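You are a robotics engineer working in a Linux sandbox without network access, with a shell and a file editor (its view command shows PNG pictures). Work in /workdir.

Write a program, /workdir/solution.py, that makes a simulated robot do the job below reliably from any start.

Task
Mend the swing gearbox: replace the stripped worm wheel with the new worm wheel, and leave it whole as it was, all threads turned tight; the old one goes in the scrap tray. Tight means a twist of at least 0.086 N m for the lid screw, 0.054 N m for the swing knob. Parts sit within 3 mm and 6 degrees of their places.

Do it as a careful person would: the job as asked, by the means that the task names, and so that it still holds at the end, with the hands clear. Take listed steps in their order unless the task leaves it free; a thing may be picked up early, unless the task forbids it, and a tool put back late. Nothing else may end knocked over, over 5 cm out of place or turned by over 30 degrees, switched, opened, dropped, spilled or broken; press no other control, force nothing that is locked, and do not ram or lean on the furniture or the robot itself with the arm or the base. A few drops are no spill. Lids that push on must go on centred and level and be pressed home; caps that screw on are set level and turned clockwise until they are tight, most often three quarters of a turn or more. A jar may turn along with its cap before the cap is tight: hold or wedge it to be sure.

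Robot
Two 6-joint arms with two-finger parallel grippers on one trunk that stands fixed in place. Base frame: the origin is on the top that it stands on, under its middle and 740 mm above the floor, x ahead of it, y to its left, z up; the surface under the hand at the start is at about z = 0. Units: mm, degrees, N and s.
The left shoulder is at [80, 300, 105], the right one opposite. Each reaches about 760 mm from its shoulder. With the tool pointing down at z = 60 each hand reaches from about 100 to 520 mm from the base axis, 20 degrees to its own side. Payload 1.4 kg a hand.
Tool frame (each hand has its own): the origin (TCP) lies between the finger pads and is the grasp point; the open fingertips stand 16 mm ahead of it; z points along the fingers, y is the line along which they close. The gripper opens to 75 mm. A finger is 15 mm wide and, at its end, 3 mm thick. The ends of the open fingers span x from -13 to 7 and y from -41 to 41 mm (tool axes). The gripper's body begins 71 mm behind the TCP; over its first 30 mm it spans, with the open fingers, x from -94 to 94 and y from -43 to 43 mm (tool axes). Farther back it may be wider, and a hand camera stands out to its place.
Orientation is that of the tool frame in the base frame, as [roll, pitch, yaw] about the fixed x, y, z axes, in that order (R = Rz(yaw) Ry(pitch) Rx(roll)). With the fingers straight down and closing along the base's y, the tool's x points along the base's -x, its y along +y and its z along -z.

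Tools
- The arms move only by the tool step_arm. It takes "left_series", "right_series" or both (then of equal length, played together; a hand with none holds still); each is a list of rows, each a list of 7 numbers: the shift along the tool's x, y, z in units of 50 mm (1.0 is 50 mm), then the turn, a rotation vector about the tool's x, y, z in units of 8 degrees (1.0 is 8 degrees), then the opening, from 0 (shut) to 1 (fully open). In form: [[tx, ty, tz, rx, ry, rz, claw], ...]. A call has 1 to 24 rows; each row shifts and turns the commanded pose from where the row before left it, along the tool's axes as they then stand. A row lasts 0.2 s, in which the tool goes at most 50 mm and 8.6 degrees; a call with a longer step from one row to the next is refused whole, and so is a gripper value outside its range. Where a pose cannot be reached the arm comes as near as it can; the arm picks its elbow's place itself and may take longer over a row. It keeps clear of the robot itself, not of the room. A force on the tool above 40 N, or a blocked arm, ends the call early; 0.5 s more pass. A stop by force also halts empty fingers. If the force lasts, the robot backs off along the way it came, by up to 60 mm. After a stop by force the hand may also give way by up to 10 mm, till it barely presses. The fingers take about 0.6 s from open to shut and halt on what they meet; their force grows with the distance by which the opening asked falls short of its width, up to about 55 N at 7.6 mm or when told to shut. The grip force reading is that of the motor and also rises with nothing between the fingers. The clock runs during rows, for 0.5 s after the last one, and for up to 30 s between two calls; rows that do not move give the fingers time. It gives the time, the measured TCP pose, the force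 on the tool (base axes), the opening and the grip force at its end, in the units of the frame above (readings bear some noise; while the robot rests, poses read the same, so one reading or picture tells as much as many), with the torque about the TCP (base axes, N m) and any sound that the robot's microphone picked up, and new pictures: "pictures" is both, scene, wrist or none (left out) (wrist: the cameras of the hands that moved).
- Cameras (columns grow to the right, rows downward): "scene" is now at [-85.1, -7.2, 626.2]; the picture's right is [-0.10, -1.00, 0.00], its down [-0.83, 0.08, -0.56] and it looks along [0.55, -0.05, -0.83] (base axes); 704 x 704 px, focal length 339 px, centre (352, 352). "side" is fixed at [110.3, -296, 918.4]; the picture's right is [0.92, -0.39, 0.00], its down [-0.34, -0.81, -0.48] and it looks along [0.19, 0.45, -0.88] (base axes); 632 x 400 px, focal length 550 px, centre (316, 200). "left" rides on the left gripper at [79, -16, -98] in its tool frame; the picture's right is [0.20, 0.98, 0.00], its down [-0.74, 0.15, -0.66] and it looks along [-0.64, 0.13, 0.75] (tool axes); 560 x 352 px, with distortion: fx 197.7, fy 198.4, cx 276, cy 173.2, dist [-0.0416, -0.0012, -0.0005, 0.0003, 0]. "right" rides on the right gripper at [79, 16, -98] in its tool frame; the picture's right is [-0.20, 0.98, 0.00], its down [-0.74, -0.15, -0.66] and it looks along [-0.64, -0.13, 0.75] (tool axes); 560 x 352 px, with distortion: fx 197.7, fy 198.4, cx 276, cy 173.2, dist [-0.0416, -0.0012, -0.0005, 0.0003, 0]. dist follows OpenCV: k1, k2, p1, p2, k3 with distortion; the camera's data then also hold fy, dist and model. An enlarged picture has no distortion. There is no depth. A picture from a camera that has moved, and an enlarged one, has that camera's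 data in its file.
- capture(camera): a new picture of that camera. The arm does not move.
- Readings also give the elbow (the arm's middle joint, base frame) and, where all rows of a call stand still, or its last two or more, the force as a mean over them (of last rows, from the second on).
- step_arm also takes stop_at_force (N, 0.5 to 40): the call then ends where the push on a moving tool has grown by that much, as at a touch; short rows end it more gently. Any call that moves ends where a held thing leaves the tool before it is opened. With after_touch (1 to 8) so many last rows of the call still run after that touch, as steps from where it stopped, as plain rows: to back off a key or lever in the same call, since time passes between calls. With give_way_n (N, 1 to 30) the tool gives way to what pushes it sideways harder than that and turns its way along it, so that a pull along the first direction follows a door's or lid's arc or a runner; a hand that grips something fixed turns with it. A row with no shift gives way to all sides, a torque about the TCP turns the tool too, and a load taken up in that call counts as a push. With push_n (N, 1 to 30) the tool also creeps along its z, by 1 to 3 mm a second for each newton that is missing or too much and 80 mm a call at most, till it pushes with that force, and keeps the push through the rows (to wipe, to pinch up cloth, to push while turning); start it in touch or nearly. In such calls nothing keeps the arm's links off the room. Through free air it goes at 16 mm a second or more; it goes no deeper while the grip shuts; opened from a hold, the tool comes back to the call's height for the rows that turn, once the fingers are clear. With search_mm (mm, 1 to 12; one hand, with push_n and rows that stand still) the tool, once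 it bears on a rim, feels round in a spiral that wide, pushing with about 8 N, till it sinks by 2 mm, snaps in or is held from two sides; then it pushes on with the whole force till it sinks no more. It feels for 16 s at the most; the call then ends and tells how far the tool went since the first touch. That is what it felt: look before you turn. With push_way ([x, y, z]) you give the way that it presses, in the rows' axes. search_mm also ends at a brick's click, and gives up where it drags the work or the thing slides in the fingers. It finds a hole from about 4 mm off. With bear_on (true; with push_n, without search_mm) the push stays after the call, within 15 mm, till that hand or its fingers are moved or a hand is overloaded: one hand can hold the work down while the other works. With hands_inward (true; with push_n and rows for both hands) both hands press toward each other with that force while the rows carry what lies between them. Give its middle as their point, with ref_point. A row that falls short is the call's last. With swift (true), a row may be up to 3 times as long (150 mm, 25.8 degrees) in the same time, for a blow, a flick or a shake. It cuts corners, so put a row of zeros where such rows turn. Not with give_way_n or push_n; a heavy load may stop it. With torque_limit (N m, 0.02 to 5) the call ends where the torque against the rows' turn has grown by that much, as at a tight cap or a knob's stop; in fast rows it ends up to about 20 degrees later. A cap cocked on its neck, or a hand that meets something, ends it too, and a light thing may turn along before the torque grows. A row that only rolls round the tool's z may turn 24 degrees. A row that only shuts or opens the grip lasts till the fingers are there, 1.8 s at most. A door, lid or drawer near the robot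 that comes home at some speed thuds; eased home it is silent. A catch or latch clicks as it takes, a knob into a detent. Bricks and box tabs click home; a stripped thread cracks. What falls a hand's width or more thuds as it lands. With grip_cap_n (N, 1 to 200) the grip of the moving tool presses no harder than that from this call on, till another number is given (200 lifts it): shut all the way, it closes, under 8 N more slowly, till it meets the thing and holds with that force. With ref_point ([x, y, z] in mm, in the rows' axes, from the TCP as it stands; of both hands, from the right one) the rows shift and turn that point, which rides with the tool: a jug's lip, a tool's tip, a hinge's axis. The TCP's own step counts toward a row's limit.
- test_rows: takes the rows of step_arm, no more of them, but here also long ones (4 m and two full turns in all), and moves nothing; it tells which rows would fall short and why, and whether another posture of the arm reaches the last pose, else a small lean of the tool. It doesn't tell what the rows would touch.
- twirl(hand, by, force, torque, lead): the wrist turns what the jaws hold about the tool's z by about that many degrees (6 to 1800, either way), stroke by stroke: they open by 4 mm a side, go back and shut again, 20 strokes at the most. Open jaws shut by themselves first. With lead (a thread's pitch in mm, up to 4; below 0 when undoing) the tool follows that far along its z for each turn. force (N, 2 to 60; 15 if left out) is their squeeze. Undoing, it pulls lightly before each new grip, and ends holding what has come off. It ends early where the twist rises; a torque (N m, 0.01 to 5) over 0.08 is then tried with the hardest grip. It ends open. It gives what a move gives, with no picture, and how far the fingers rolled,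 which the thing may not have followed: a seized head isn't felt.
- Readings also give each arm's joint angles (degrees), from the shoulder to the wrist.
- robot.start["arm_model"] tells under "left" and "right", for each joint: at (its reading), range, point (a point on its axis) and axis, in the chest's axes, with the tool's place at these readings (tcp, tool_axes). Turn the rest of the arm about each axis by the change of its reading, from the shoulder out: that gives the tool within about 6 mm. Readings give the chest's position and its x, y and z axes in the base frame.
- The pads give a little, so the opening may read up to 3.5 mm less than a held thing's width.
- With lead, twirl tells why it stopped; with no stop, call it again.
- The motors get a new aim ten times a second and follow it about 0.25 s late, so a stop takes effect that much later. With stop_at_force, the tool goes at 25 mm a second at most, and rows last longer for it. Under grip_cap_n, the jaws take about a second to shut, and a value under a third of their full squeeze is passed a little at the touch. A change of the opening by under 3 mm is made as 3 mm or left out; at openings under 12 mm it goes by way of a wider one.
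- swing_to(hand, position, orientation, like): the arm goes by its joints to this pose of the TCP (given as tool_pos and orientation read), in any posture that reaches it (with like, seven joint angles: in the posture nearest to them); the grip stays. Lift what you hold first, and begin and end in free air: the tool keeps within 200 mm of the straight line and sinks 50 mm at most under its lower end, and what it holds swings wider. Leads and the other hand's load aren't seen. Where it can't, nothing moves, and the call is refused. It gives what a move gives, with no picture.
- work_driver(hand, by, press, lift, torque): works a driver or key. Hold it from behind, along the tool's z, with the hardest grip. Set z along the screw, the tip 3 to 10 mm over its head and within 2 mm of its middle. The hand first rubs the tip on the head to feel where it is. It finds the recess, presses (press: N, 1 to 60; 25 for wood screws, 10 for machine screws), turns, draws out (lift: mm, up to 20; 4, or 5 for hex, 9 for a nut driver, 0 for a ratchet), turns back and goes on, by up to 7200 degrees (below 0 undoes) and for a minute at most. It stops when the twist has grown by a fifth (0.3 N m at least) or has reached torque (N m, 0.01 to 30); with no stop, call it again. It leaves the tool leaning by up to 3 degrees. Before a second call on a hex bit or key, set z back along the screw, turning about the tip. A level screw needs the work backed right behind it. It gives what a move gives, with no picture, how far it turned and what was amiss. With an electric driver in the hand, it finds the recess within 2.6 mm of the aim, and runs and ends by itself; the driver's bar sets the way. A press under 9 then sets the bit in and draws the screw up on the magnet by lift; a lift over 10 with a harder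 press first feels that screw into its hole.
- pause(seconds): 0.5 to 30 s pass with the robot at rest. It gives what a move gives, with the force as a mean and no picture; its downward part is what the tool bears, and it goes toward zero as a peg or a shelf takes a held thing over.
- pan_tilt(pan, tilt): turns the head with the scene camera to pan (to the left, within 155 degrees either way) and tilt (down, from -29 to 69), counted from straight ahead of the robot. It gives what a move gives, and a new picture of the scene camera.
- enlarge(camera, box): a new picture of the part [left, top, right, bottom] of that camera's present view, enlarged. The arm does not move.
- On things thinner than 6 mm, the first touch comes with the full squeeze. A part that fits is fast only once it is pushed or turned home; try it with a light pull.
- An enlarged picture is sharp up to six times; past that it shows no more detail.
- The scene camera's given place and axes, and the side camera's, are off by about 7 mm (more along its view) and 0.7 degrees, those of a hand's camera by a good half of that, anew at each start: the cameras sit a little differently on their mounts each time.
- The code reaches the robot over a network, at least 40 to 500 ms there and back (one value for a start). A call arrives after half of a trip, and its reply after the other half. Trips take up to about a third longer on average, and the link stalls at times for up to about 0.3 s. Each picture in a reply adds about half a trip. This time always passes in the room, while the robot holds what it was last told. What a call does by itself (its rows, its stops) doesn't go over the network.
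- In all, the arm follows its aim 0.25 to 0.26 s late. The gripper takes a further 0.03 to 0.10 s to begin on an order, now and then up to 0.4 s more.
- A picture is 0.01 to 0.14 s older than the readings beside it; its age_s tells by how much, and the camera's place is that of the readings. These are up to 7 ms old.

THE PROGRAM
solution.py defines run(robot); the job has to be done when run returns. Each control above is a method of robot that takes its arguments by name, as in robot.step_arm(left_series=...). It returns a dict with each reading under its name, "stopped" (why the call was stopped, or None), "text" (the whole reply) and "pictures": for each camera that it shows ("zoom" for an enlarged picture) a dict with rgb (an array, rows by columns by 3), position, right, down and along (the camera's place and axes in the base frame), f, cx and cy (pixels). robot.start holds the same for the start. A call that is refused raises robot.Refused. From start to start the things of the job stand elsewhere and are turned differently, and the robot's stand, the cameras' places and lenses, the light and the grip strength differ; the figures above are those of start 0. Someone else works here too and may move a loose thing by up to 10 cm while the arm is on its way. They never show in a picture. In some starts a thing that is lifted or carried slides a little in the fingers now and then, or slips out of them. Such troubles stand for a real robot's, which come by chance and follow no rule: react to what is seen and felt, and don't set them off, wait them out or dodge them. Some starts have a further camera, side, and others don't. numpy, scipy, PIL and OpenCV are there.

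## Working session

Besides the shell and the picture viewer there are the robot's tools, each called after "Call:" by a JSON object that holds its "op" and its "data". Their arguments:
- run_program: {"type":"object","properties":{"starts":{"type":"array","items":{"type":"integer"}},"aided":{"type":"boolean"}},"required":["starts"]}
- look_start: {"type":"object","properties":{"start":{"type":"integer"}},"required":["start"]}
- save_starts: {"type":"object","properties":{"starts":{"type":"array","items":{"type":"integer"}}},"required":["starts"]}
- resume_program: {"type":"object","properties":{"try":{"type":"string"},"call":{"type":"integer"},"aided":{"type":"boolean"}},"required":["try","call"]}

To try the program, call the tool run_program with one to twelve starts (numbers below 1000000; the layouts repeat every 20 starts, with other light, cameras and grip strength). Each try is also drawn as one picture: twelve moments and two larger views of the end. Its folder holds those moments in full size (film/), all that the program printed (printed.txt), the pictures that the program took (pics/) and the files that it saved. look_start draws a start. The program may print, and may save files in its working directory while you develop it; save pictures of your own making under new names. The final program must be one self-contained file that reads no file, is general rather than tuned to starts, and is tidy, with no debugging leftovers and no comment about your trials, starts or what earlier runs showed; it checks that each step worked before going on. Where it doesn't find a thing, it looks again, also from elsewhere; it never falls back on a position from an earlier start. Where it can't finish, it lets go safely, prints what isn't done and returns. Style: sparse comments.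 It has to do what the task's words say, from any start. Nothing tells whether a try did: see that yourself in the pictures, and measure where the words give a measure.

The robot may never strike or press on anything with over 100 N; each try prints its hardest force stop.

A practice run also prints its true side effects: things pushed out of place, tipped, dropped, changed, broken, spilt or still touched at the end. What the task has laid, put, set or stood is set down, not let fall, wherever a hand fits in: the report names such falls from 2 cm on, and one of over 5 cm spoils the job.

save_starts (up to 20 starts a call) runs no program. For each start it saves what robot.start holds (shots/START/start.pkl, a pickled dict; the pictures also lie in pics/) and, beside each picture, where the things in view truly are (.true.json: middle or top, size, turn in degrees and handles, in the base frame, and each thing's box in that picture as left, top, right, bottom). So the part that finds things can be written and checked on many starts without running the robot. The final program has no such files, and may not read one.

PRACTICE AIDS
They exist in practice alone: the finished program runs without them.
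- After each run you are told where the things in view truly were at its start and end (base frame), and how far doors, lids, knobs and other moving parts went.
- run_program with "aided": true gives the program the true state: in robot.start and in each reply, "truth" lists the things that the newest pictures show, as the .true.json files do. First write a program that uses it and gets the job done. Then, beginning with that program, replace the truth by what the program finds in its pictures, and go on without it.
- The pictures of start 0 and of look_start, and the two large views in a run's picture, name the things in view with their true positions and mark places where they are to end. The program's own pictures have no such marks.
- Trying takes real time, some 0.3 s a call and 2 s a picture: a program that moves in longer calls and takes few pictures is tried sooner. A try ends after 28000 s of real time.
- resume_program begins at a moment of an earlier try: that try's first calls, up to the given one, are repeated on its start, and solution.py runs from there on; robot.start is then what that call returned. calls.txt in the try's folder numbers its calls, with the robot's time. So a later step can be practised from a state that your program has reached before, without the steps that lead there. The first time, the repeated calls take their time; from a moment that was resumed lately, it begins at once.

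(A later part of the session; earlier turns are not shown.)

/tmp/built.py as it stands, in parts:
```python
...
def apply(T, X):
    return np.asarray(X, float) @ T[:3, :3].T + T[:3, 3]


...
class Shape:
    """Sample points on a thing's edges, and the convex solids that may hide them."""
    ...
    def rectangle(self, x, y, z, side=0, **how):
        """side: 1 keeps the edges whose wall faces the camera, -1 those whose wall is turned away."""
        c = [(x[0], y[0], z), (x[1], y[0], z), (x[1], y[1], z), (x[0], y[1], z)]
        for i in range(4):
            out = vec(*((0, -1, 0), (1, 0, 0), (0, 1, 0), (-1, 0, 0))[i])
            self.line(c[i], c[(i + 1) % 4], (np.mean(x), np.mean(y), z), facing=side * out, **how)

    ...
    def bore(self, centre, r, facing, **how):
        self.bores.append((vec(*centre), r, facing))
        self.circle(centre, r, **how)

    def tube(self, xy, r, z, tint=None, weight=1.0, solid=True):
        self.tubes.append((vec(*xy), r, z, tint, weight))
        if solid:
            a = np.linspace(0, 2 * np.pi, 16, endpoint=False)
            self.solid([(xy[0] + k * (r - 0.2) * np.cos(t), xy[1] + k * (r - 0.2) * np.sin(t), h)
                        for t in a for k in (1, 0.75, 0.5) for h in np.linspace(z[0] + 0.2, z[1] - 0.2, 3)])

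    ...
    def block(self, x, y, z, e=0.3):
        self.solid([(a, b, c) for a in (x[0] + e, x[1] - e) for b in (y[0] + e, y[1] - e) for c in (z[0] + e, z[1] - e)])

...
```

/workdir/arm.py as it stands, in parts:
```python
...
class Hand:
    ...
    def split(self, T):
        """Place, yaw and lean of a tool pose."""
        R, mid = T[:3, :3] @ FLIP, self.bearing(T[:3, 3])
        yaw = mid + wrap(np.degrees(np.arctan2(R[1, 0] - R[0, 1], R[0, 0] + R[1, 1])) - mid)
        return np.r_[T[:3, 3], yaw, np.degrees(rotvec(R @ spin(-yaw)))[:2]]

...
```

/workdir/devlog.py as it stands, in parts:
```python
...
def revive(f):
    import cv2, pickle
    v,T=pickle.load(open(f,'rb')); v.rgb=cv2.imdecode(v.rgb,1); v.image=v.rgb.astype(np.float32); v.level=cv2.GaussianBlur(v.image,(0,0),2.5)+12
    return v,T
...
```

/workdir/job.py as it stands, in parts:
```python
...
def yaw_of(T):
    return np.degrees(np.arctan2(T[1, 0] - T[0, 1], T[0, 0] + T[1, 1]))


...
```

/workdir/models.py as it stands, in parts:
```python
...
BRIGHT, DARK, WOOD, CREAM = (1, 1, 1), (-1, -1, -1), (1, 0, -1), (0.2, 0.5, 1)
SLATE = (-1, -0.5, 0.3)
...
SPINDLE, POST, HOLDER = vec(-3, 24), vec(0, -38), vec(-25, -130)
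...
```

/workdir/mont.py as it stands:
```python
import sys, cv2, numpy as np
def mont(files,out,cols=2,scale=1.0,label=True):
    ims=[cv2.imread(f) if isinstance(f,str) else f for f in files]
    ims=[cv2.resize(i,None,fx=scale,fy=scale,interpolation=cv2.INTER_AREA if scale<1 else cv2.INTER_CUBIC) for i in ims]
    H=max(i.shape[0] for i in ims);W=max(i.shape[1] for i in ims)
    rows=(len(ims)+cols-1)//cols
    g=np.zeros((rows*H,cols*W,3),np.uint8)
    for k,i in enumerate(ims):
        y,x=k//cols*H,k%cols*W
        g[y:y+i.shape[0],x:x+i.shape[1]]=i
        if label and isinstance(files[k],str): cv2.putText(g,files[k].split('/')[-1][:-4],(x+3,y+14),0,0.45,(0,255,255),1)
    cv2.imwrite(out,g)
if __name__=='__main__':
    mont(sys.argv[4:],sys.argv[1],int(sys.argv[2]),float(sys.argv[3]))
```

Call:
{"op": "run_program", "data": {"starts": [25,21,22,23,33,30,20,29,34,27,35,38], "aided": true}}

```text
start 25: the program ran to its end; ended at 1231 s after 733 calls; force stops 0; side effects: none; picture: runs/044_start25/film.png
truly, at the start (base frame, mm): new worm wheel middle [186.0, 71.0, 18.0], turned -29.0 degrees; gearbox lid middle [270.0, 5.0, 43.0], turned -90.0 degrees; lid screw middle [270.0, -33.0, 55.0], turned -90.0 degrees; swing knob middle [267.0, 29.0, 69.0], turned -90.0 degrees; scrap top [375.0, 175.0, 16.0], turned -90.0 degrees; scrap tray middle [375.0, 175.0, 23.0], turned -90.0 degrees; gearbox housing middle [270.0, 12.0, 40.0], turned -90.0 degrees; gearbox board middle [315.0, 5.0, 13.0], turned -90.0 degrees; gearbox leaflet middle [595.0, 5.0, 133.0], turned -90.0 degrees
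truly, at the end (base frame, mm): crank gear middle [268.0, 5.0, 27.0], turned -91.0 degrees; new worm wheel middle [268.0, 30.0, 37.0], turned -75.0 degrees; gearbox lid middle [271.0, 6.0, 43.0], turned -90.0 degrees; lid screw middle [271.0, -33.0, 55.0], turned -93.0 degrees; swing knob middle [268.0, 29.0, 69.0], turned -94.0 degrees; stripped worm wheel middle [376.0, 176.0, 27.0], turned -74.0 degrees; scrap top [375.0, 175.0, 16.0], turned -90.0 degrees; scrap tray middle [375.0, 175.0, 23.0], turned -90.0 degrees; gearbox housing middle [271.0, 12.0, 40.0], turned -90.0 degrees; gearbox board middle [315.0, 5.0, 13.0], turned -90.0 degrees
The gearbox is mended.

start 21: the program ran to its end; ended at 1371 s after 713 calls; force stops 0; side effects: none; picture: runs/044_start21/film.png
truly, at the start (base frame, mm): new worm wheel middle [303.0, 138.0, 23.0], turned -99.0 degrees; gearbox lid middle [270.0, -95.0, 43.0], turned -90.0 degrees; lid screw middle [270.0, -133.0, 55.0], turned -90.0 degrees; swing knob middle [267.0, -71.0, 69.0], turned -90.0 degrees; scrap top [373.0, -34.0, 16.0], turned -31.0 degrees; gearbox board middle [315.0, -95.0, 13.0], turned -90.0 degrees; gearbox housing middle [270.0, -88.0, 40.0], turned -90.0 degrees; gearbox leaflet middle [595.0, -95.0, 133.0], turned -90.0 degrees; scrap tray middle [373.0, -34.0, 23.0], turned -31.0 degrees
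truly, at the end (base frame, mm): crank gear middle [267.0, -95.0, 27.0], turned -86.0 degrees; new worm wheel middle [267.0, -71.0, 37.0], turned -36.0 degrees; gearbox lid middle [270.0, -95.0, 43.0], turned -90.0 degrees; lid screw middle [271.0, -133.0, 55.0], turned -101.0 degrees; swing knob middle [268.0, -71.0, 69.0], turned -89.0 degrees; stripped worm wheel middle [371.0, -34.0, 27.0], turned -112.0 degrees; scrap top [373.0, -34.0, 16.0], turned -31.0 degrees; gearbox housing middle [271.0, -88.0, 40.0], turned -90.0 degrees; gearbox board middle [315.0, -95.0, 13.0], turned -90.0 degrees; scrap tray middle [373.0, -34.0, 23.0], turned -31.0 degrees
The gearbox is mended.

start 22: the program ran to its end; ended at 955 s after 572 calls; force stops 0; side effects: none; picture: runs/044_start22/film.png
truly, at the start (base frame, mm): new worm wheel middle [285.0, 116.0, 23.0], turned 59.0 degrees; gearbox lid middle [270.0, -95.0, 43.0], turned -90.0 degrees; lid screw middle [270.0, -133.0, 55.0], turned -90.0 degrees; swing knob middle [267.0, -71.0, 69.0], turned -90.0 degrees; scrap top [373.0, -77.0, 16.0], turned -112.0 degrees; scrap tray middle [373.0, -77.0, 23.0], turned -112.0 degrees; gearbox board middle [315.0, -95.0, 13.0], turned -90.0 degrees; gearbox housing middle [270.0, -88.0, 40.0], turned -90.0 degrees; gearbox leaflet middle [595.0, -95.0, 133.0], turned -90.0 degrees
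truly, at the end (base frame, mm): crank gear middle [267.0, -96.0, 27.0], turned -92.0 degrees; new worm wheel middle [267.0, -71.0, 37.0], turned 126.0 degrees; gearbox lid middle [270.0, -95.0, 43.0], turned -90.0 degrees; lid screw middle [53.0, -13.0, 8.0], turned 170.0 degrees; swing knob middle [223.0, 10.0, 25.0], turned -167.0 degrees; stripped worm wheel middle [373.0, -78.0, 27.0], turned -73.0 degrees; scrap top [373.0, -77.0, 16.0], turned -112.0 degrees; gearbox housing middle [270.0, -88.0, 40.0], turned -90.0 degrees; gearbox board middle [315.0, -95.0, 13.0], turned -90.0 degrees; scrap tray middle [373.0, -77.0, 23.0], turned -112.0 degrees
Mishap: the right arm was stopped (stopped in row 2 (right hand): the held thing left the tool; the commanded pose is now the measured one)
Mishap: the grip missed the lid screw
Mishap: the grip missed the lid screw
Mishap: the grip missed the lid screw
Mishap: the grip missed the lid screw
Stopped: no way on after 5 attempts. Not done: screw the lid on, screw the knob on, take the hand away.

start 23: the program ran to its end; ended at 1628 s after 845 calls; force stops 0; side effects: none; picture: runs/044_start23/film.png
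truly, at the start (base frame, mm): new worm wheel middle [251.0, 86.0, 23.0], turned -56.0 degrees; gearbox lid middle [220.0, -45.0, 43.0], turned -90.0 degrees; lid screw middle [220.0, -83.0, 55.0], turned -90.0 degrees; swing knob middle [217.0, -21.0, 69.0], turned -90.0 degrees; scrap top [325.0, 125.0, 16.0], turned -90.0 degrees; scrap tray middle [325.0, 125.0, 23.0], turned -90.0 degrees; gearbox leaflet middle [545.0, -45.0, 133.0], turned -90.0 degrees; gearbox board middle [265.0, -45.0, 13.0], turned -90.0 degrees; gearbox housing middle [220.0, -38.0, 40.0], turned -90.0 degrees
truly, at the end (base frame, mm): crank gear middle [218.0, -45.0, 27.0], turned -88.0 degrees; new worm wheel middle [218.0, -21.0, 37.0], turned -67.0 degrees; gearbox lid middle [221.0, -45.0, 43.0], turned -90.0 degrees; lid screw middle [221.0, -83.0, 55.0], turned -98.0 degrees; swing knob middle [218.0, -21.0, 69.0], turned -87.0 degrees; stripped worm wheel middle [322.0, 127.0, 27.0], turned -74.0 degrees; scrap top [325.0, 125.0, 16.0], turned -90.0 degrees; scrap tray middle [325.0, 125.0, 23.0], turned -90.0 degrees; gearbox housing middle [221.0, -38.0, 40.0], turned -90.0 degrees; gearbox board middle [265.0, -45.0, 13.0], turned -90.0 degrees
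Mishap: the lid's screw doesn't find its hole
The gearbox is mended.

start 33: the program ran to its end; ended at 1473 s after 689 calls; force stops 0; side effects: none; picture: runs/044_start33/film.png
truly, at the start (base frame, mm): new worm wheel middle [229.0, 131.0, 23.0], turned -104.0 degrees; gearbox lid middle [270.0, -95.0, 43.0], turned -90.0 degrees; lid screw middle [270.0, -133.0, 55.0], turned -90.0 degrees; swing knob middle [267.0, -71.0, 69.0], turned -90.0 degrees; scrap top [375.0, 75.0, 16.0], turned -90.0 degrees; scrap tray middle [375.0, 75.0, 23.0], turned -90.0 degrees; gearbox board middle [315.0, -95.0, 13.0], turned -90.0 degrees; gearbox housing middle [270.0, -88.0, 40.0], turned -90.0 degrees; gearbox leaflet middle [595.0, -95.0, 133.0], turned -90.0 degrees
truly, at the end (base frame, mm): crank gear middle [268.0, -95.0, 27.0], turned -91.0 degrees; new worm wheel middle [268.0, -71.0, 37.0], turned -30.0 degrees; gearbox lid middle [270.0, -95.0, 43.0], turned -90.0 degrees; lid screw middle [270.0, -133.0, 55.0], turned -110.0 degrees; swing knob middle [267.0, -71.0, 69.0], turned -90.0 degrees; stripped worm wheel middle [376.0, 76.0, 27.0], turned -115.0 degrees; scrap top [375.0, 75.0, 16.0], turned -90.0 degrees; gearbox housing middle [270.0, -88.0, 40.0], turned -90.0 degrees; gearbox board middle [315.0, -95.0, 13.0], turned -90.0 degrees; scrap tray middle [375.0, 75.0, 23.0], turned -90.0 degrees
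The gearbox is mended.

start 30: the program ran to its end; ended at 1232 s after 693 calls; force stops 0; side effects: none; picture: runs/044_start30/film.png
truly, at the start (base frame, mm): new worm wheel middle [304.0, -100.0, 23.0], turned -173.0 degrees; gearbox lid middle [220.0, -45.0, 43.0], turned -90.0 degrees; lid screw middle [220.0, -83.0, 55.0], turned -90.0 degrees; swing knob middle [217.0, -21.0, 69.0], turned -90.0 degrees; scrap top [325.0, 125.0, 16.0], turned -90.0 degrees; scrap tray middle [325.0, 125.0, 23.0], turned -90.0 degrees; gearbox leaflet middle [545.0, -45.0, 133.0], turned -90.0 degrees; gearbox board middle [265.0, -45.0, 13.0], turned -90.0 degrees; gearbox housing middle [220.0, -38.0, 40.0], turned -90.0 degrees
truly, at the end (base frame, mm): crank gear middle [218.0, -45.0, 27.0], turned -89.0 degrees; new worm wheel middle [218.0, -20.0, 37.0], turned -153.0 degrees; gearbox lid middle [220.0, -45.0, 43.0], turned -90.0 degrees; lid screw middle [220.0, -83.0, 55.0], turned -92.0 degrees; swing knob middle [217.0, -21.0, 69.0], turned -90.0 degrees; stripped worm wheel middle [325.0, 127.0, 27.0], turned -75.0 degrees; scrap top [325.0, 125.0, 16.0], turned -90.0 degrees; scrap tray middle [325.0, 125.0, 23.0], turned -90.0 degrees; gearbox housing middle [220.0, -38.0, 40.0], turned -90.0 degrees; gearbox board middle [265.0, -45.0, 13.0], turned -90.0 degrees
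The gearbox is mended.

start 20: the program ran to its end; ended at 1254 s after 711 calls; force stops 0; side effects: none; picture: runs/044_start20/film.png
truly, at the start (base frame, mm): new worm wheel middle [198.0, -11.0, 23.0], turned 170.0 degrees; gearbox lid middle [270.0, 5.0, 43.0], turned -90.0 degrees; lid screw middle [270.0, -33.0, 55.0], turned -90.0 degrees; swing knob middle [267.0, 29.0, 69.0], turned -90.0 degrees; scrap top [373.0, 68.0, 16.0], turned 143.0 degrees; scrap tray middle [373.0, 68.0, 23.0], turned 143.0 degrees; gearbox housing middle [270.0, 12.0, 40.0], turned -90.0 degrees; gearbox board middle [315.0, 5.0, 13.0], turned -90.0 degrees; gearbox leaflet middle [595.0, 5.0, 133.0], turned -90.0 degrees
truly, at the end (base frame, mm): crank gear middle [267.0, 5.0, 27.0], turned -91.0 degrees; new worm wheel middle [268.0, 29.0, 37.0], turned -116.0 degrees; gearbox lid middle [271.0, 5.0, 43.0], turned -90.0 degrees; lid screw middle [270.0, -33.0, 55.0], turned -98.0 degrees; swing knob middle [267.0, 29.0, 69.0], turned -95.0 degrees; stripped worm wheel middle [374.0, 69.0, 27.0], turned -88.0 degrees; scrap top [373.0, 68.0, 16.0], turned 143.0 degrees; scrap tray middle [373.0, 68.0, 23.0], turned 143.0 degrees; gearbox housing middle [270.0, 12.0, 40.0], turned -90.0 degrees; gearbox board middle [315.0, 5.0, 13.0], turned -90.0 degrees
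The gearbox is mended.

start 29: the program ran to its end; ended at 797 s after 380 calls; force stops 0; side effects: none; picture: runs/044_start29/film.png
truly, at the start (base frame, mm): new worm wheel middle [223.0, -33.0, 23.0], turned -128.0 degrees; gearbox lid middle [270.0, -145.0, 43.0], turned -90.0 degrees; lid screw middle [270.0, -183.0, 55.0], turned -90.0 degrees; swing knob middle [267.0, -121.0, 69.0], turned -90.0 degrees; scrap top [371.0, 1.0, 16.0], turned 70.0 degrees; gearbox board middle [315.0, -145.0, 13.0], turned -90.0 degrees; gearbox housing middle [270.0, -138.0, 40.0], turned -90.0 degrees; gearbox leaflet middle [595.0, -145.0, 133.0], turned -90.0 degrees; scrap tray middle [371.0, 1.0, 23.0], turned 70.0 degrees
truly, at the end (base frame, mm): new worm wheel middle [223.0, -33.0, 23.0], turned -127.0 degrees; gearbox lid middle [270.0, -145.0, 43.0], turned -90.0 degrees; lid screw middle [270.0, -183.0, 55.0], turned -90.0 degrees; swing knob middle [267.0, -121.0, 74.0], turned -30.0 degrees; stripped worm wheel middle [267.0, -120.0, 37.0], turned -91.0 degrees; scrap top [371.0, 1.0, 16.0], turned 70.0 degrees; gearbox housing middle [270.0, -138.0, 40.0], turned -90.0 degrees; gearbox board middle [315.0, -145.0, 13.0], turned -90.0 degrees; scrap tray middle [371.0, 1.0, 23.0], turned 70.0 degrees; gearbox leaflet middle [595.0, -145.0, 133.0], turned -90.0 degrees
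Mishap: the swing knob doesn't come off the gearbox
Mishap: the swing knob doesn't come off the gearbox
Mishap: the swing knob doesn't come off the gearbox
Mishap: the swing knob doesn't come off the gearbox
Mishap: the swing knob doesn't come off the gearbox
Stopped: no way on after 5 attempts. Not done: take the knob off, take the lid off, put the stripped wheel in the tray, fit the new wheel, screw the lid on, screw the knob on, take the hand away.

start 34: the program ran to its end; ended at 1306 s after 769 calls; force stops 0; side effects: none; picture: runs/044_start34/film.png
truly, at the start (base frame, mm): new worm wheel middle [283.0, -150.0, 23.0], turned 168.0 degrees; gearbox lid middle [220.0, -45.0, 43.0], turned -90.0 degrees; lid screw middle [220.0, -83.0, 55.0], turned -90.0 degrees; swing knob middle [217.0, -21.0, 69.0], turned -90.0 degrees; scrap top [325.0, 125.0, 16.0], turned -90.0 degrees; scrap tray middle [325.0, 125.0, 23.0], turned -90.0 degrees; gearbox leaflet middle [544.0, -70.0, 133.0], turned -87.0 degrees; gearbox board middle [265.0, -45.0, 13.0], turned -90.0 degrees; gearbox housing middle [220.0, -38.0, 40.0], turned -90.0 degrees
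truly, at the end (base frame, mm): new worm wheel middle [217.0, -21.0, 37.0], turned -166.0 degrees; gearbox lid middle [221.0, -45.0, 43.0], turned -90.0 degrees; lid screw middle [220.0, -83.0, 55.0], turned -92.0 degrees; swing knob middle [217.0, -21.0, 69.0], turned -90.0 degrees; stripped worm wheel middle [323.0, 127.0, 27.0], turned -75.0 degrees; scrap top [325.0, 125.0, 16.0], turned -90.0 degrees; scrap tray middle [325.0, 125.0, 23.0], turned -90.0 degrees; gearbox housing middle [220.0, -38.0, 40.0], turned -90.0 degrees; gearbox board middle [265.0, -45.0, 13.0], turned -90.0 degrees; gearbox leaflet middle [544.0, -70.0, 133.0], turned -87.0 degrees
The gearbox is mended.

start 27: the program ran to its end; ended at 1243 s after 693 calls; force stops 0; side effects: none; picture: runs/044_start27/film.png
truly, at the start (base frame, mm): new worm wheel middle [192.0, 71.0, 23.0], turned -81.0 degrees; gearbox lid middle [220.0, -95.0, 43.0], turned -90.0 degrees; lid screw middle [220.0, -133.0, 55.0], turned -90.0 degrees; swing knob middle [217.0, -71.0, 69.0], turned -90.0 degrees; scrap top [325.0, -19.0, 16.0], turned -46.0 degrees; gearbox leaflet middle [545.0, -95.0, 133.0], turned -90.0 degrees; gearbox board middle [265.0, -95.0, 13.0], turned -90.0 degrees; gearbox housing middle [220.0, -88.0, 40.0], turned -90.0 degrees; scrap tray middle [325.0, -19.0, 23.0], turned -46.0 degrees
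truly, at the end (base frame, mm): new worm wheel middle [218.0, -71.0, 37.0], turned -100.0 degrees; gearbox lid middle [220.0, -95.0, 43.0], turned -90.0 degrees; lid screw middle [220.0, -133.0, 55.0], turned -100.0 degrees; swing knob middle [217.0, -71.0, 69.0], turned -92.0 degrees; stripped worm wheel middle [325.0, -20.0, 27.0], turned -9.0 degrees; scrap top [325.0, -19.0, 16.0], turned -46.0 degrees; gearbox housing middle [220.0, -88.0, 40.0], turned -90.0 degrees; gearbox board middle [265.0, -95.0, 13.0], turned -90.0 degrees; scrap tray middle [325.0, -19.0, 23.0], turned -46.0 degrees; gearbox leaflet middle [545.0, -95.0, 133.0], turned -90.0 degrees
The gearbox is mended.

start 35: the program ran to its end; ended at 1214 s after 693 calls; force stops 0; side effects: none; picture: runs/044_start35/film.png
truly, at the start (base frame, mm): new worm wheel middle [237.0, 103.0, 23.0], turned -91.0 degrees; gearbox lid middle [270.0, -95.0, 43.0], turned -90.0 degrees; lid screw middle [270.0, -133.0, 55.0], turned -90.0 degrees; swing knob middle [267.0, -71.0, 69.0], turned -90.0 degrees; scrap top [373.0, -83.0, 16.0], turned -97.0 degrees; scrap tray middle [373.0, -83.0, 23.0], turned -97.0 degrees; gearbox board middle [315.0, -95.0, 13.0], turned -90.0 degrees; gearbox housing middle [270.0, -88.0, 40.0], turned -90.0 degrees; gearbox leaflet middle [595.0, -95.0, 133.0], turned -90.0 degrees
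truly, at the end (base frame, mm): crank gear middle [268.0, -95.0, 27.0], turned -92.0 degrees; new worm wheel middle [267.0, -71.0, 37.0], turned 168.0 degrees; gearbox lid middle [270.0, -95.0, 43.0], turned -90.0 degrees; lid screw middle [270.0, -133.0, 55.0], turned -106.0 degrees; swing knob middle [267.0, -71.0, 69.0], turned -90.0 degrees; stripped worm wheel middle [371.0, -86.0, 27.0], turned -119.0 degrees; scrap top [373.0, -83.0, 16.0], turned -97.0 degrees; gearbox housing middle [270.0, -88.0, 40.0], turned -90.0 degrees; gearbox board middle [315.0, -95.0, 13.0], turned -90.0 degrees; scrap tray middle [373.0, -83.0, 23.0], turned -97.0 degrees
Mishap: the new worm wheel isn't where it was
The gearbox is mended.

start 38: the program ran to its end; ended at 1348 s after 707 calls; force stops 0; side effects: none; picture: runs/044_start38/film.png
truly, at the start (base frame, mm): new worm wheel middle [214.0, 159.0, 23.0], turned 157.0 degrees; gearbox lid middle [270.0, 5.0, 43.0], turned -90.0 degrees; lid screw middle [270.0, -33.0, 55.0], turned -90.0 degrees; swing knob middle [267.0, 29.0, 69.0], turned -90.0 degrees; scrap top [375.0, 59.0, 16.0], turned -6.0 degrees; scrap tray middle [375.0, 59.0, 23.0], turned -6.0 degrees; gearbox board middle [315.0, 5.0, 13.0], turned -90.0 degrees; gearbox housing middle [270.0, 12.0, 40.0], turned -90.0 degrees; gearbox leaflet middle [595.0, 5.0, 133.0], turned -90.0 degrees
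truly, at the end (base frame, mm): crank gear middle [268.0, 5.0, 27.0], turned -90.0 degrees; new worm wheel middle [267.0, 30.0, 37.0], turned 148.0 degrees; gearbox lid middle [271.0, 6.0, 43.0], turned -90.0 degrees; lid screw middle [270.0, -33.0, 55.0], turned -114.0 degrees; swing knob middle [267.0, 29.0, 69.0], turned -96.0 degrees; stripped worm wheel middle [375.0, 59.0, 27.0], turned -42.0 degrees; scrap top [375.0, 59.0, 16.0], turned -6.0 degrees; scrap tray middle [375.0, 59.0, 23.0], turned -6.0 degrees; gearbox housing middle [270.0, 12.0, 40.0], turned -90.0 degrees; gearbox board middle [315.0, 5.0, 13.0], turned -90.0 degrees
The gearbox is mended.
```

```bash
cd /workdir/runs && grep -vE "lag|fix " 044_start29/log.txt | grep -E "rests|TROUBLE|undo 1[0-3]|undo 3|>>|boxpose" | cut -c1-200 | head -40; echo; grep -vE " lag " 044_start22/log.txt | grep -B22 -A14 -m1 TROUBLE | cut -c1-210
```

```text
17   boxpose 0.89 [ 0.38 -0.08 32.46] lean [ 0.17 -0.09] yaw 90.0 | err [-0.4  0.1  0.3] y-90 t0
51   undo 3 [-3.27 27.47 57.55] lean [ 0.09 -0.71] yaw 130.8 [-0.04, -0.02, -0.04]
107   undo 10 [-2.59 26.73 61.49] lean [ 0.15 -0.27] yaw 130.3 [0.06, -0.02, -0.03]
115   undo 11 [-2.7  27.23 61.64] lean [-0.04 -0.85] yaw 130.5 [-0.06, 0.0, -0.05]
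123   undo 12 [-2.21 26.88 63.31] lean [-0.02 -0.87] yaw 129.7 [0.01, 0.02, -0.05]
131   undo 13 [-2.63 27.35 62.04] lean [-0.44 -1.16] yaw 130.4 [0.02, 0.01, -0.05]
137   rests 8.87 0.52 0.76 | housing [0. 0. 0.] t0
138 TROUBLE knob_off the swing knob doesn't come off the gearbox
148   boxpose 0.89 [ 0.5  -0.04 32.58] lean [0.29 0.02] yaw 90.0 | err [0.4 0.  0.2] y-90 t0
190   undo 3 [-2.69 24.07 62.54] lean [-0.33 -0.25] yaw 129.9 [0.01, -0.07, -0.05]
196   rests 10.73 0.60 0.81 | housing [1. 0. 0.] t0
197 TROUBLE knob_off the swing knob doesn't come off the gearbox
207   boxpose 0.88 [ 0.55  0.49 32.52] lean [ 0.29 -0.02] yaw 90.0 | err [ 0.4 -0.5  0.3] y-90 t0
249   undo 3 [-3.09 24.74 62.1 ] lean [-0.39 -0.37] yaw 130.2 [-0.04, 0.02, -0.07]
255   rests 9.73 0.64 0.83 | housing [0. 0. 0.] t0
256 TROUBLE knob_off the swing knob doesn't come off the gearbox
266   boxpose 0.89 [ 0.12  0.46 32.53] lean [0.3 0. ] yaw 90.0 | err [-0.2 -0.5  0.3] y-90 t0
308   undo 3 [-3.45 23.73 62.41] lean [-0.31 -0.21] yaw 129.7 [-0.05, 0.04, -0.06]
314   rests 9.38 0.59 0.78 | housing [0. 0. 0.] t0
315 TROUBLE knob_off the swing knob doesn't come off the gearbox
325   boxpose 0.89 [-0.17  0.47 32.51] lean [0.29 0.02] yaw 89.9 | err [ 0.1 -0.5  0.3] y-90 t0
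367   undo 3 [-2.72 24.79 61.96] lean [-0.55 -0.3 ] yaw 130.5 [0.02, -0.01, -0.09]
373   rests 11.29 0.55 0.81 | housing [0. 0. 0.] t0
374 TROUBLE knob_off the swing knob doesn't come off the gearbox

456   fix 0.93 [-0.13 -0.23 -0.  ] [-1.58 -9.85 70.9 ] lean [0.14 4.28] yaw 90.3
456   align [ 1.23  1.07 -2.74] [ 0.16 -0.07 -0.17]
460   fix 0.92 [0.3  0.19 0.04] [-0.13 -8.22 66.02] lean [0.01 4.14] yaw 90.1
460   align [-0.22 -0.56  2.14] [0.02 0.07 0.03]
464   fix 0.92 [-0.11  0.07 -0.01] [ 0.04 -7.94 67.1 ] lean [0.02 3.94] yaw 90.3
464   align [-0.39 -0.84  1.06] [-0.18  0.05 -0.18]
468   fix 0.90 [-0.01 -0.02 -0.08] [-0.83 -8.58 65.03] lean [0.24 4.24] yaw 90.2
468   align [ 0.48 -0.2   3.13] [ 0.12 -0.16 -0.06]
472   fix 0.93 [-0.01 -0.04  0.33] [ 0.5  -7.51 67.67] lean [-0.06  3.97] yaw 90.2
472   align [-0.86 -1.27  0.48] [-0.15  0.14 -0.08]
475   find lid screw [ -2.92 -35.18  55.7 ] lean [-0.3 -0.3] yaw 90.0 0.27 | err [0.9 1.2 5.4] y-140 t35
475   lid [ 0.61  1.09 35.81] lean [-0.2  -0.33] yaw 90.0 [-36.49   4.19  20.18] [-36.15   3.47  20.11] | err [-2.5  3.   5.3] y-140 t35
477   home [ 0.63  1.35 32.74] lean [-0.18 -0.4 ] yaw 90.0 | err [ 0.4 -2.3  3.1] y-90 t1
484   fix 0.87 [ 0.37 -0.97  0.07] [ -0.54 -38.93 108.79] lean [-0.01  0.04] yaw 126.1
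485   boxpose 0.60 [ 0.55 -0.52 32.35] lean [0.05 0.12] yaw 90.2 | err [ 0.4 -0.5  0.5] y-90 t0
488   fix 0.84 [0.11 0.1  0.24] [ -0.69 -38.9   82.6 ] lean [-0.    0.22] yaw 126.5
488   take [ 0.86 -0.06 -6.2 ] [ 0.22  0.   -0.21]
492   fix 0.84 [-0.12  0.18  0.03] [ -1.17 -39.63  76.04] lean [-0.01  0.23] yaw 126.3
492   take [1.33 0.67 0.36] [ 0.23  0.01 -0.1 ]
496   fix 0.84 [-0.08 -0.1   0.01] [ -0.09 -39.43  76.72] lean [ 0.07 -0.18] yaw 126.2
496   take [ 0.26  0.47 -0.32] [-0.18 -0.07  0.01]
497    >> step_arm stopped in row 2 (right hand): the held thing left the tool; the commanded  
497 TROUBLE lid_on the right arm was stopped (stopped in row 2 (right hand): the held thing left the tool; the commanded pose is now the measured one)
497 == trouble t 860.60
497 [ckpt 0497_trouble call 497]
503   fix 0.86 [-0.36 -0.31 -0.62] [ -0.25 -39.01 106.63] lean [0.18 0.01] yaw 125.9
504   boxpose 0.66 [ 0.18 -0.13 32.37] lean [0.02 0.15] yaw 90.0 | err [-0.2  0.1  0.4] y-90 t0
507   fix 0.89 [0.73 0.22 0.51] [  0.37 -37.87  82.82] lean [-0.05  0.07] yaw 125.9
507   take [-0.7  -0.72 -6.42] [0.07 0.05 0.11]
511   fix 0.88 [-0.25  0.32  0.02] [ -1.65 -39.45  75.45] lean [-0.09  0.17] yaw 126.3
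511   take [1.33 0.86 0.95] [ 0.17  0.09 -0.23]
515   fix 0.89 [ 0.09 -0.26  0.04] [  0.29 -39.27  77.  ] lean [-0.02  0.24] yaw 126.0
515   take [-0.62  0.69 -0.6 ] [0.24 0.02 0.02]
516   clasp lid screw 0.00 11.00 [  0.61 -39.84  77.22] lean [-0.08  0.32] yaw 125.9
518 TROUBLE lid_on the grip missed the lid screw
518 == trouble t 887.40
518 [ckpt 0518_trouble call 518]
```

```bash
cd /workdir/runs && grep -vE " lag " 044_start22/log.txt | awk '$1>=415 && $1<=456' | grep -v "fix " | cut -c1-210; ls 044_start22/fit | tail -12 | head -0; grep -E "  lid |TROUBLE" 044_start23/log.txt | cut -c1-200; cd /workdir; python3 mont.py /tmp/m.png 3 0.9 runs/044_start29/fit/0137_rests.jpg runs/044_start29/fit/0196_rests.jpg runs/044_start29/fit/0148_boxpose.jpg $(ls runs/044_start22/fit/04[2-7]*lid_screw.jpg | tail -3)
```

```text
418   align [-1.13 -0.12  0.7 ] [ 0.01 -0.17 -0.11]
419   grasp lid [0.61 0.5  0.34] [-2.48 -0.46  0.06] [ 0.04 -1.46 -0.28] [-9.68 -1.13 21.09] | err [-0.7 -1.7 -0.4] y-90 t3
420   find lid screw [  0.84 -39.03  72.85] lean [ 0.18 -1.56] yaw 90.3 0.47 | err [ 0.2  1.1 -0.7] y-92 t3
423   align [-0.7  -0.73 -0.07] [-0.36 -0.1   0.05]
427   align [ 0.35  0.91 -3.99] [ 0.27 -0.19  0.01]
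431   align [-0.52 -0.85  2.33] [-0.2  -0.03 -0.01]
435   align [-0.02  0.33  0.38] [0.1  0.07 0.27]
438   find lid screw [ -4.74 -36.78  55.73] lean [ 0.08 -0.18] yaw 89.7 0.27 | err [1.7 2.8 3.4] y-140 t34
438   lid [ 0.43  0.55 35.71] lean [-0.08 -0.1 ] yaw 89.7 [-41.49   1.18  19.72] [-37.32   4.94  20.09] | err [-3.2  3.5  3.3] y-140 t34
444   grasp lid [0.68 0.7  0.46] [-1.08  0.5   1.35] [ 0.05 -1.5   0.2 ] [-10.76  -0.63  22.44] | err [-0.1 -2.4  0.8] y-91 t2
445   find lid screw [ -2.43 -35.26  73.26] lean [-0.22 -1.33] yaw 89.5 0.26 | err [1.4 1.3 5.8] y-140 t34
448   align [ 0.96  1.3  -3.2 ] [ 0.05 -0.06 -0.06]
452   align [-0.43 -1.82  1.18] [0.02 0.27 0.02]
456   align [ 1.23  1.07 -2.74] [ 0.16 -0.07 -0.17]
435   lid [-0.74  0.41 34.48] lean [-0.09 -0.  ] yaw 90.2 [-36.82   0.91  19.92] [-36.51  -1.06  19.83] | err [ 0.6 -0.4  1.4] y-87 t0
464   lid [-1.39  0.09 37.04] lean [-0.12 -0.07] yaw 90.3 [-34.63   0.14  20.22] [-36.17  -0.29  20.65] | err [1.2 0.9 0.9] y-88 t2
485   lid [-1.51  0.05 43.56] lean [ 0.51 -0.19] yaw 90.2 [-34.44  -0.46  20.12] [-37.07  -1.36  20.16] | err [1.2 0.  1.5] y-87 t4
514   lid [-1.04 -0.09 35.97] lean [0.31 0.11] yaw 90.5 [-35.72  -1.41  20.64] [-37.5    0.52  20.24] | err [ 0.6  0.  -0.1] y-87 t0
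527   lid [-1.09 -1.22 37.71] lean [-0.06 -0.12] yaw 90.2 [-35.41  -0.9   19.4 ] [-37.43  -0.15  19.78] | err [ 1.   1.3 -1.7] y-87 t0
532 TROUBLE lid_on the lid's screw doesn't find its hole
560   lid [-1.02 -1.47 37.11] lean [0.18 0.18] yaw 90.4 [-35.63  -0.12  20.49] [-36.59   0.45  20.27] | err [ 0.7  2.4 -0.3] y-87 t1
```

View /tmp/m.png

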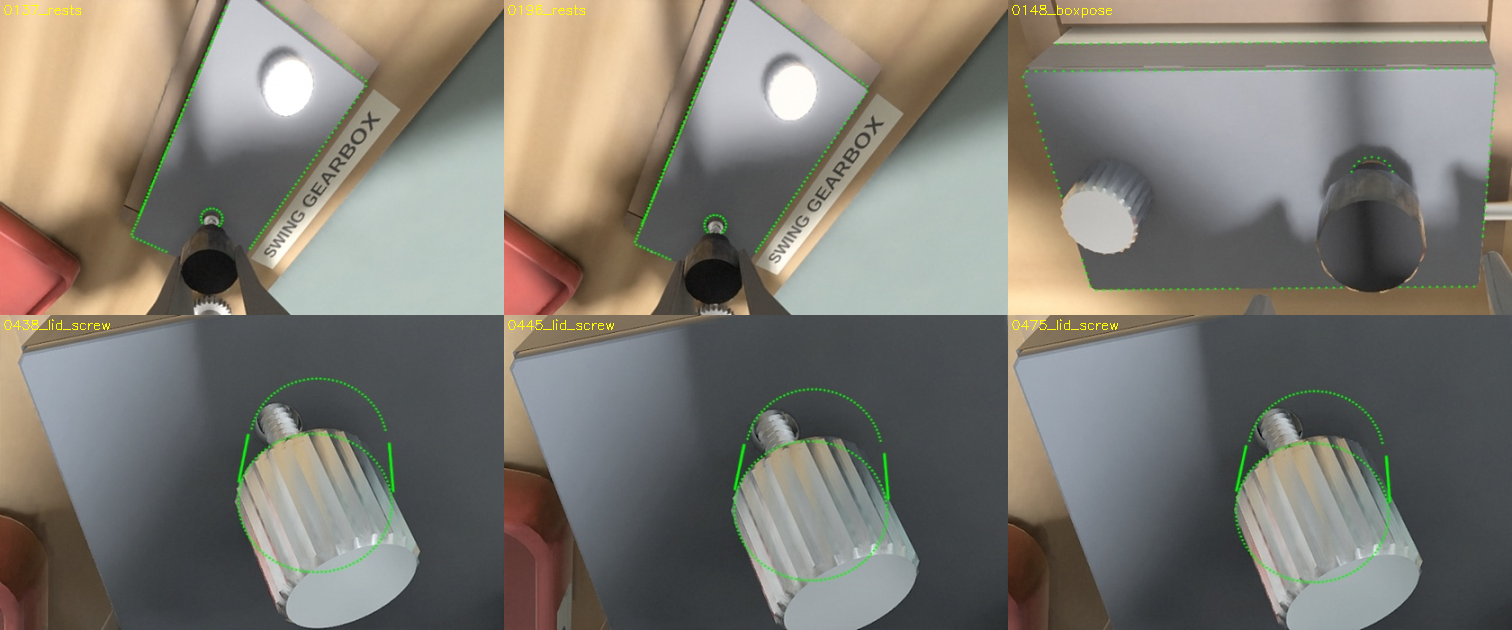

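```bash
cd /workdir; grep -hE "grasp lid" runs/044_start2[23]/log.txt | cut -c1-170; python3 mont.py /tmp/m.png 3 0.95 $(ls runs/044_start22/fit/*held_lid.jpg | tail -3) $(ls runs/044_start23/fit/*held_lid.jpg | sed -n '3,5p')
```

```text
276   grasp lid [0.79 0.69 0.4 ] [ 0.38 -0.11 -1.02] [-0.01 -0.75  0.22] [-5.26 -0.37 21.02] | err [-0.2  0.4  0.3] y-110 t1
411   grasp lid [0.72 0.54 0.31] [-0.38 -0.04 -0.35] [ 0.   -0.41  0.25] [-7.2  -0.67 21.03] | err [0.2 0.3 0.2] y-90 t0
419   grasp lid [0.61 0.5  0.34] [-2.48 -0.46  0.06] [ 0.04 -1.46 -0.28] [-9.68 -1.13 21.09] | err [-0.7 -1.7 -0.4] y-90 t3
444   grasp lid [0.68 0.7  0.46] [-1.08  0.5   1.35] [ 0.05 -1.5   0.2 ] [-10.76  -0.63  22.44] | err [-0.1 -2.4  0.8] y-91 t2
283   grasp lid [0.77 0.74 0.37] [ 1.11 -0.4  -0.21] [-0.02 -0.35  0.62] [-4.62 -0.58 22.3 ] | err [0.4 0.7 0.3] y-114 t1
424   grasp lid [0.77 0.72 0.57] [ 0.75 -0.23 -0.27] [-0.07 -0.61  0.04] [-5.61 -0.8  20.95] | err [-0.   0.1  0.7] y-89 t0
428   grasp lid [0.74 0.71 0.49] [ 0.03  0.35 -0.07] [-0.05  0.02 -0.07] [-5.58 -0.45 20.87] | err [-0.2  0.4 -0. ] y-90 t0
441   grasp lid [0.74 0.69 0.53] [ 0.02  0.04 -0.41] [-0.11  0.09 -0.04] [-5.56 -0.41 20.47] | err [0.5 1.  0.3] y-90 t1
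470   grasp lid [0.76 0.67 0.46] [-0.02 -0.33 -0.48] [-0.07  0.02  0.09] [-5.58 -0.74 19.99] | err [-0.2  0.8 -0.3] y-90 t1
491   grasp lid [0.72 0.68 0.52] [ 0.93  0.96 -0.88] [0.1  0.57 0.02] [-4.64  0.23 19.11] | err [ 0.8  1.1 -1.1] y-90 t0
520   grasp lid [0.7  0.66 0.61] [ 0.53  0.21 -0.82] [0.2  0.71 0.3 ] [-4.12  0.43 18.29] | err [ 1.6  1.7 -2.2] y-90 t0
541   grasp lid [0.71 0.79 0.68] [-1.19 -0.66  2.19] [-0.14 -1.43 -0.37] [-5.3  -0.23 20.49] | err [0.8 0.8 0. ] y-89 t1
553   grasp lid [0.75 0.65 0.58] [ 0.6   0.18 -0.96] [0.04 0.63 0.02] [-4.7  -0.05 19.53] | err [ 0.7  0.9 -1. ] y-90 t0
```

View /tmp/m.png

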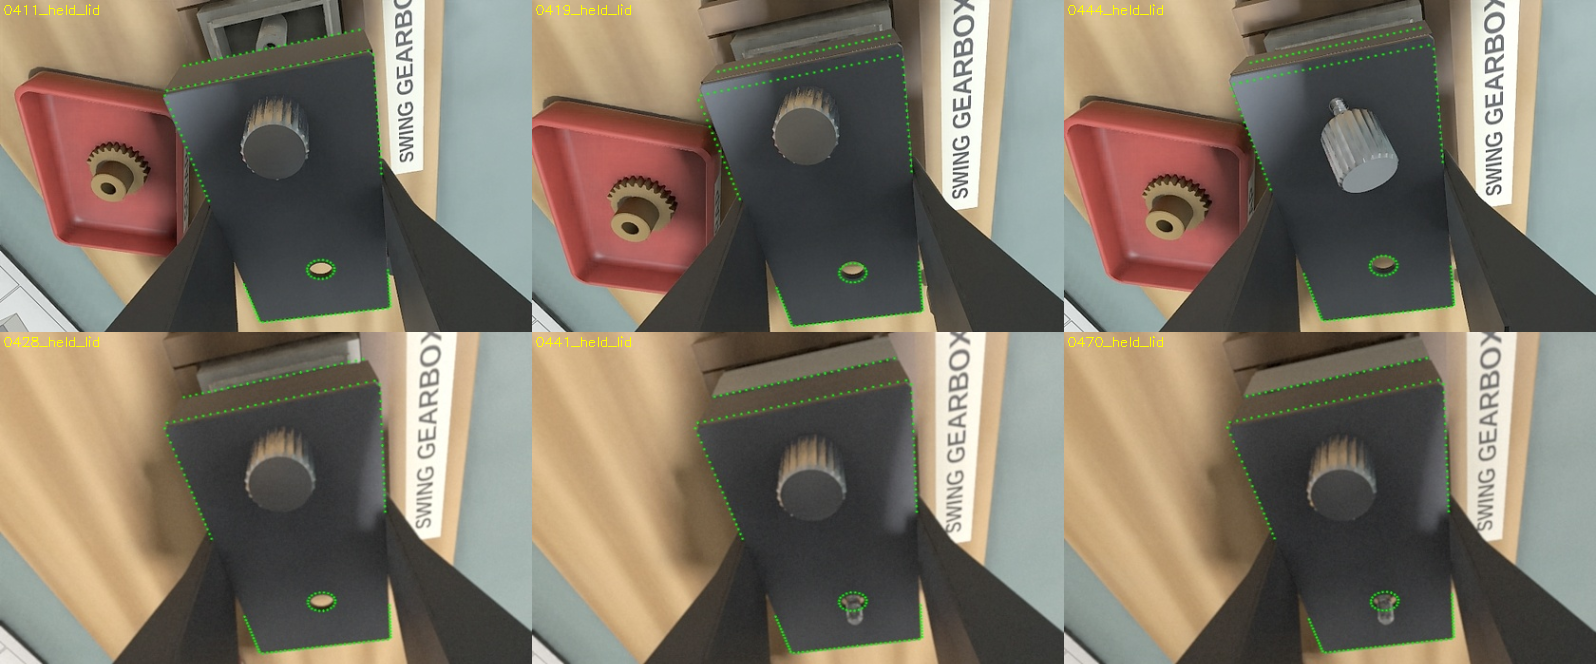

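```bash
cd /workdir; cat > t27.py <<'E'
from dev import *
from job import *
import glob, random
def lid2(far,near,low,wn=0.5):
    s = Shape(2.0)
    x, y = (-52, 52), (-28.05, 28.05)
    s.rectangle(x, y, 20.15, side=-1, tint=far)
    s.rectangle(x, y, 20.15, side=1, tint=near, weight=wn)
    s.rectangle(x, y, 0, side=1, tint=low, weight=0.5)
    s.block(x, y, (0, 20.15))
    s.bore((SPINDLE[1], -SPINDLE[0], 20.15), 5.2, 1, weight=0.5)
    s.tube((POST[1], 0), 8.5, (20.2, 39), weight=0)
    return s
B=(-1,0,1); B2=(-1,-0.2,0.7)
cfg={'old':lid2(SLATE,BRIGHT,DARK),'B,B,dark':lid2(B,B,DARK),'slate,B,dark':lid2(SLATE,B,DARK),'B2,B,dark':lid2(B2,B,DARK),'B2,B3,dark':lid2(B2,(-0.6,0.2,1),DARK),'B2,B,none':lid2(B2,B,None),'B2,B,sl':lid2(B2,B,SLATE),'none':lid2(None,None,None)}
if __name__=='__main__':
  random.seed(0)
  for kind in ('held_lid','lid','boxpose','rests'):
    fs=glob.glob(f'runs/04[24]_*/fit/[0-9][0-9][0-9][0-9]_{kind}.pkl'); random.shuffle(fs)
    res={k:[] for k in cfg}; n=0
    for f in fs:
        v,T=revive(f)
        if kind in('boxpose','rests') and T[2,3]<20: continue
        for k,s in cfg.items():
            S,sh,_=fit(v,s,T,(1,1,0.5,0.3,1,0.5),reach=5); res[k].append((sh,*gap(S,T)[:3]))
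        n+=1
        if n==40: break
    print(kind)
    for k,r in res.items():
        r=np.array(r); print(f'  {k:14s} mean {r[:,0].mean():.2f} low {np.sort(r[:,0])[:3]} shift {np.abs(r[:,1:]).mean(0)}')
E
python3 t27.py
```

```text
held_lid
  old            mean 0.74 low [0.65 0.65 0.67] shift [0.05 0.09 0.08]
  B,B,dark       mean 0.77 low [0.44 0.44 0.5 ] shift [0.19 0.32 0.3 ]
  slate,B,dark   mean 0.77 low [0.65 0.65 0.66] shift [0.08 0.35 0.12]
  B2,B,dark      mean 0.80 low [0.67 0.68 0.7 ] shift [0.12 0.35 0.21]
  B2,B3,dark     mean 0.77 low [0.67 0.69 0.71] shift [0.06 0.13 0.14]
  B2,B,none      mean 0.86 low [0.71 0.73 0.78] shift [0.12 0.38 0.22]
  B2,B,sl        mean 0.80 low [0.68 0.68 0.69] shift [0.12 0.35 0.21]
  none           mean 0.88 low [0.74 0.76 0.76] shift [0.1  0.32 0.17]
lid
  old            mean 0.70 low [0.6  0.63 0.64] shift [0.05 0.06 0.11]
  B,B,dark       mean 0.85 low [0.69 0.7  0.7 ] shift [0.1  0.21 0.2 ]
  slate,B,dark   mean 0.72 low [0.61 0.63 0.64] shift [0.09 0.21 0.13]
  B2,B,dark      mean 0.80 low [0.64 0.67 0.68] shift [0.09 0.21 0.14]
  B2,B3,dark     mean 0.80 low [0.64 0.67 0.68] shift [0.06 0.12 0.14]
  B2,B,none      mean 0.84 low [0.63 0.68 0.69] shift [0.09 0.2  0.15]
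  B2,B,sl        mean 0.81 low [0.64 0.67 0.68] shift [0.09 0.21 0.14]
  none           mean 0.90 low [0.73 0.74 0.76] shift [0.12 0.2  0.21]
boxpose
  old            mean 0.75 low [0.49 0.54 0.54] shift [0.1  0.09 0.32]
  B,B,dark       mean 0.91 low [0.74 0.75 0.76] shift [0.16 0.18 0.38]
  slate,B,dark   mean 0.84 low [0.57 0.62 0.69] shift [0.13 0.11 0.3 ]
  B2,B,dark      mean 0.89 low [0.74 0.75 0.76] shift [0.15 0.14 0.28]
  B2,B3,dark     mean 0.86 low [0.7  0.72 0.73] shift [0.15 0.15 0.34]
  B2,B,none      mean 0.89 low [0.61 0.75 0.76] shift [0.14 0.13 0.26]
  B2,B,sl        mean 0.88 low [0.74 0.74 0.74] shift [0.16 0.14 0.29]
  none           mean 0.92 low [0.76 0.79 0.82] shift [0.14 0.16 0.31]
rests
  old            mean 0.72 low [0.56 0.58 0.6 ] shift [0.09 0.18 0.43]
  B,B,dark       mean 0.88 low [0.77 0.77 0.78] shift [0.18 0.39 0.46]
  slate,B,dark   mean 0.80 low [0.6  0.61 0.65] shift [0.13 0.15 0.36]
  B2,B,dark      mean 0.87 low [0.58 0.68 0.73] shift [0.12 0.22 0.25]
  B2,B3,dark     mean 0.85 low [0.58 0.67 0.69] shift [0.1  0.22 0.28]
  B2,B,none      mean 0.88 low [0.58 0.8  0.8 ] shift [0.1  0.21 0.23]
  B2,B,sl        mean 0.86 low [0.58 0.66 0.73] shift [0.13 0.22 0.26]
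  none           mean 0.89 low [0.78 0.8  0.84] shift [0.14 0.3  0.46]
```

```bash
cd /workdir; cat > t28.py <<'E'
from t27 import *
import time
def cases(word,kind):
    for d in sorted(glob.glob('runs/04[24]_*')):
        for l in open(d+'/log.txt'):
            m=re.match(r'(\d+)\s+'+word+r' .*err \[(.*)\] y(\S+) t(\d+)',l)
            if m and os.path.exists(f:=f'{d}/fit/{int(m[1]):04d}_{kind}.pkl'): yield f,np.array(m[2].split(),float),int(m[4])
if __name__=='__main__':
  for word,kind in (('grasp lid','held_lid'),('boxpose','boxpose')):
    res={k:[] for k in ('old','B2,B,dark','B2,B3,dark','B,B,dark')}
    for f,e,t in cases(word,kind):
        v,T=revive(f)
        if kind=='held_lid' and abs(yaw_of(T)-90)>5: continue
        true=apply(T,10.2*UP)+e
        for k in res:
            S,sh,_=fit(v,cfg[k],T,(1,1,0.7,0.3,2,0.5) if kind=='held_lid' else (0.8,0.8,0.2,0.2,0.2,0.7),reach=5); res[k].append((sh,*(true-apply(S,10.2*UP))))
    print(kind,len(res['old']))
    for k,r in res.items():
        r=np.array(r); print(f'  {k:14s} share {r[:,0].mean():.2f} err mean {r[:,1:].mean(0)} sd {r[:,1:].std(0)}')
E
python3 t28.py
```

```text
held_lid 48
  old            share 0.74 err mean [0.13 0.23 0.24] sd [0.55 0.71 0.84]
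  B2,B,dark      share 0.79 err mean [ 0.11 -0.15  0.2 ] sd [0.48 0.63 0.75]
  B2,B3,dark     share 0.77 err mean [0.11 0.21 0.19] sd [0.52 0.72 0.79]
  B,B,dark       share 0.81 err mean [ 0.17 -0.03  0.15] sd [0.44 0.63 0.64]
boxpose 142
  old            share 0.71 err mean [-0.    0.05  0.36] sd [0.38 0.58 0.28]
  B2,B,dark      share 0.87 err mean [0.05 0.01 0.39] sd [0.36 0.57 0.25]
  B2,B3,dark     share 0.83 err mean [0.03 0.01 0.41] sd [0.37 0.58 0.26]
  B,B,dark       share 0.89 err mean [ 0.07 -0.04  0.43] sd [0.35 0.53 0.19]
```

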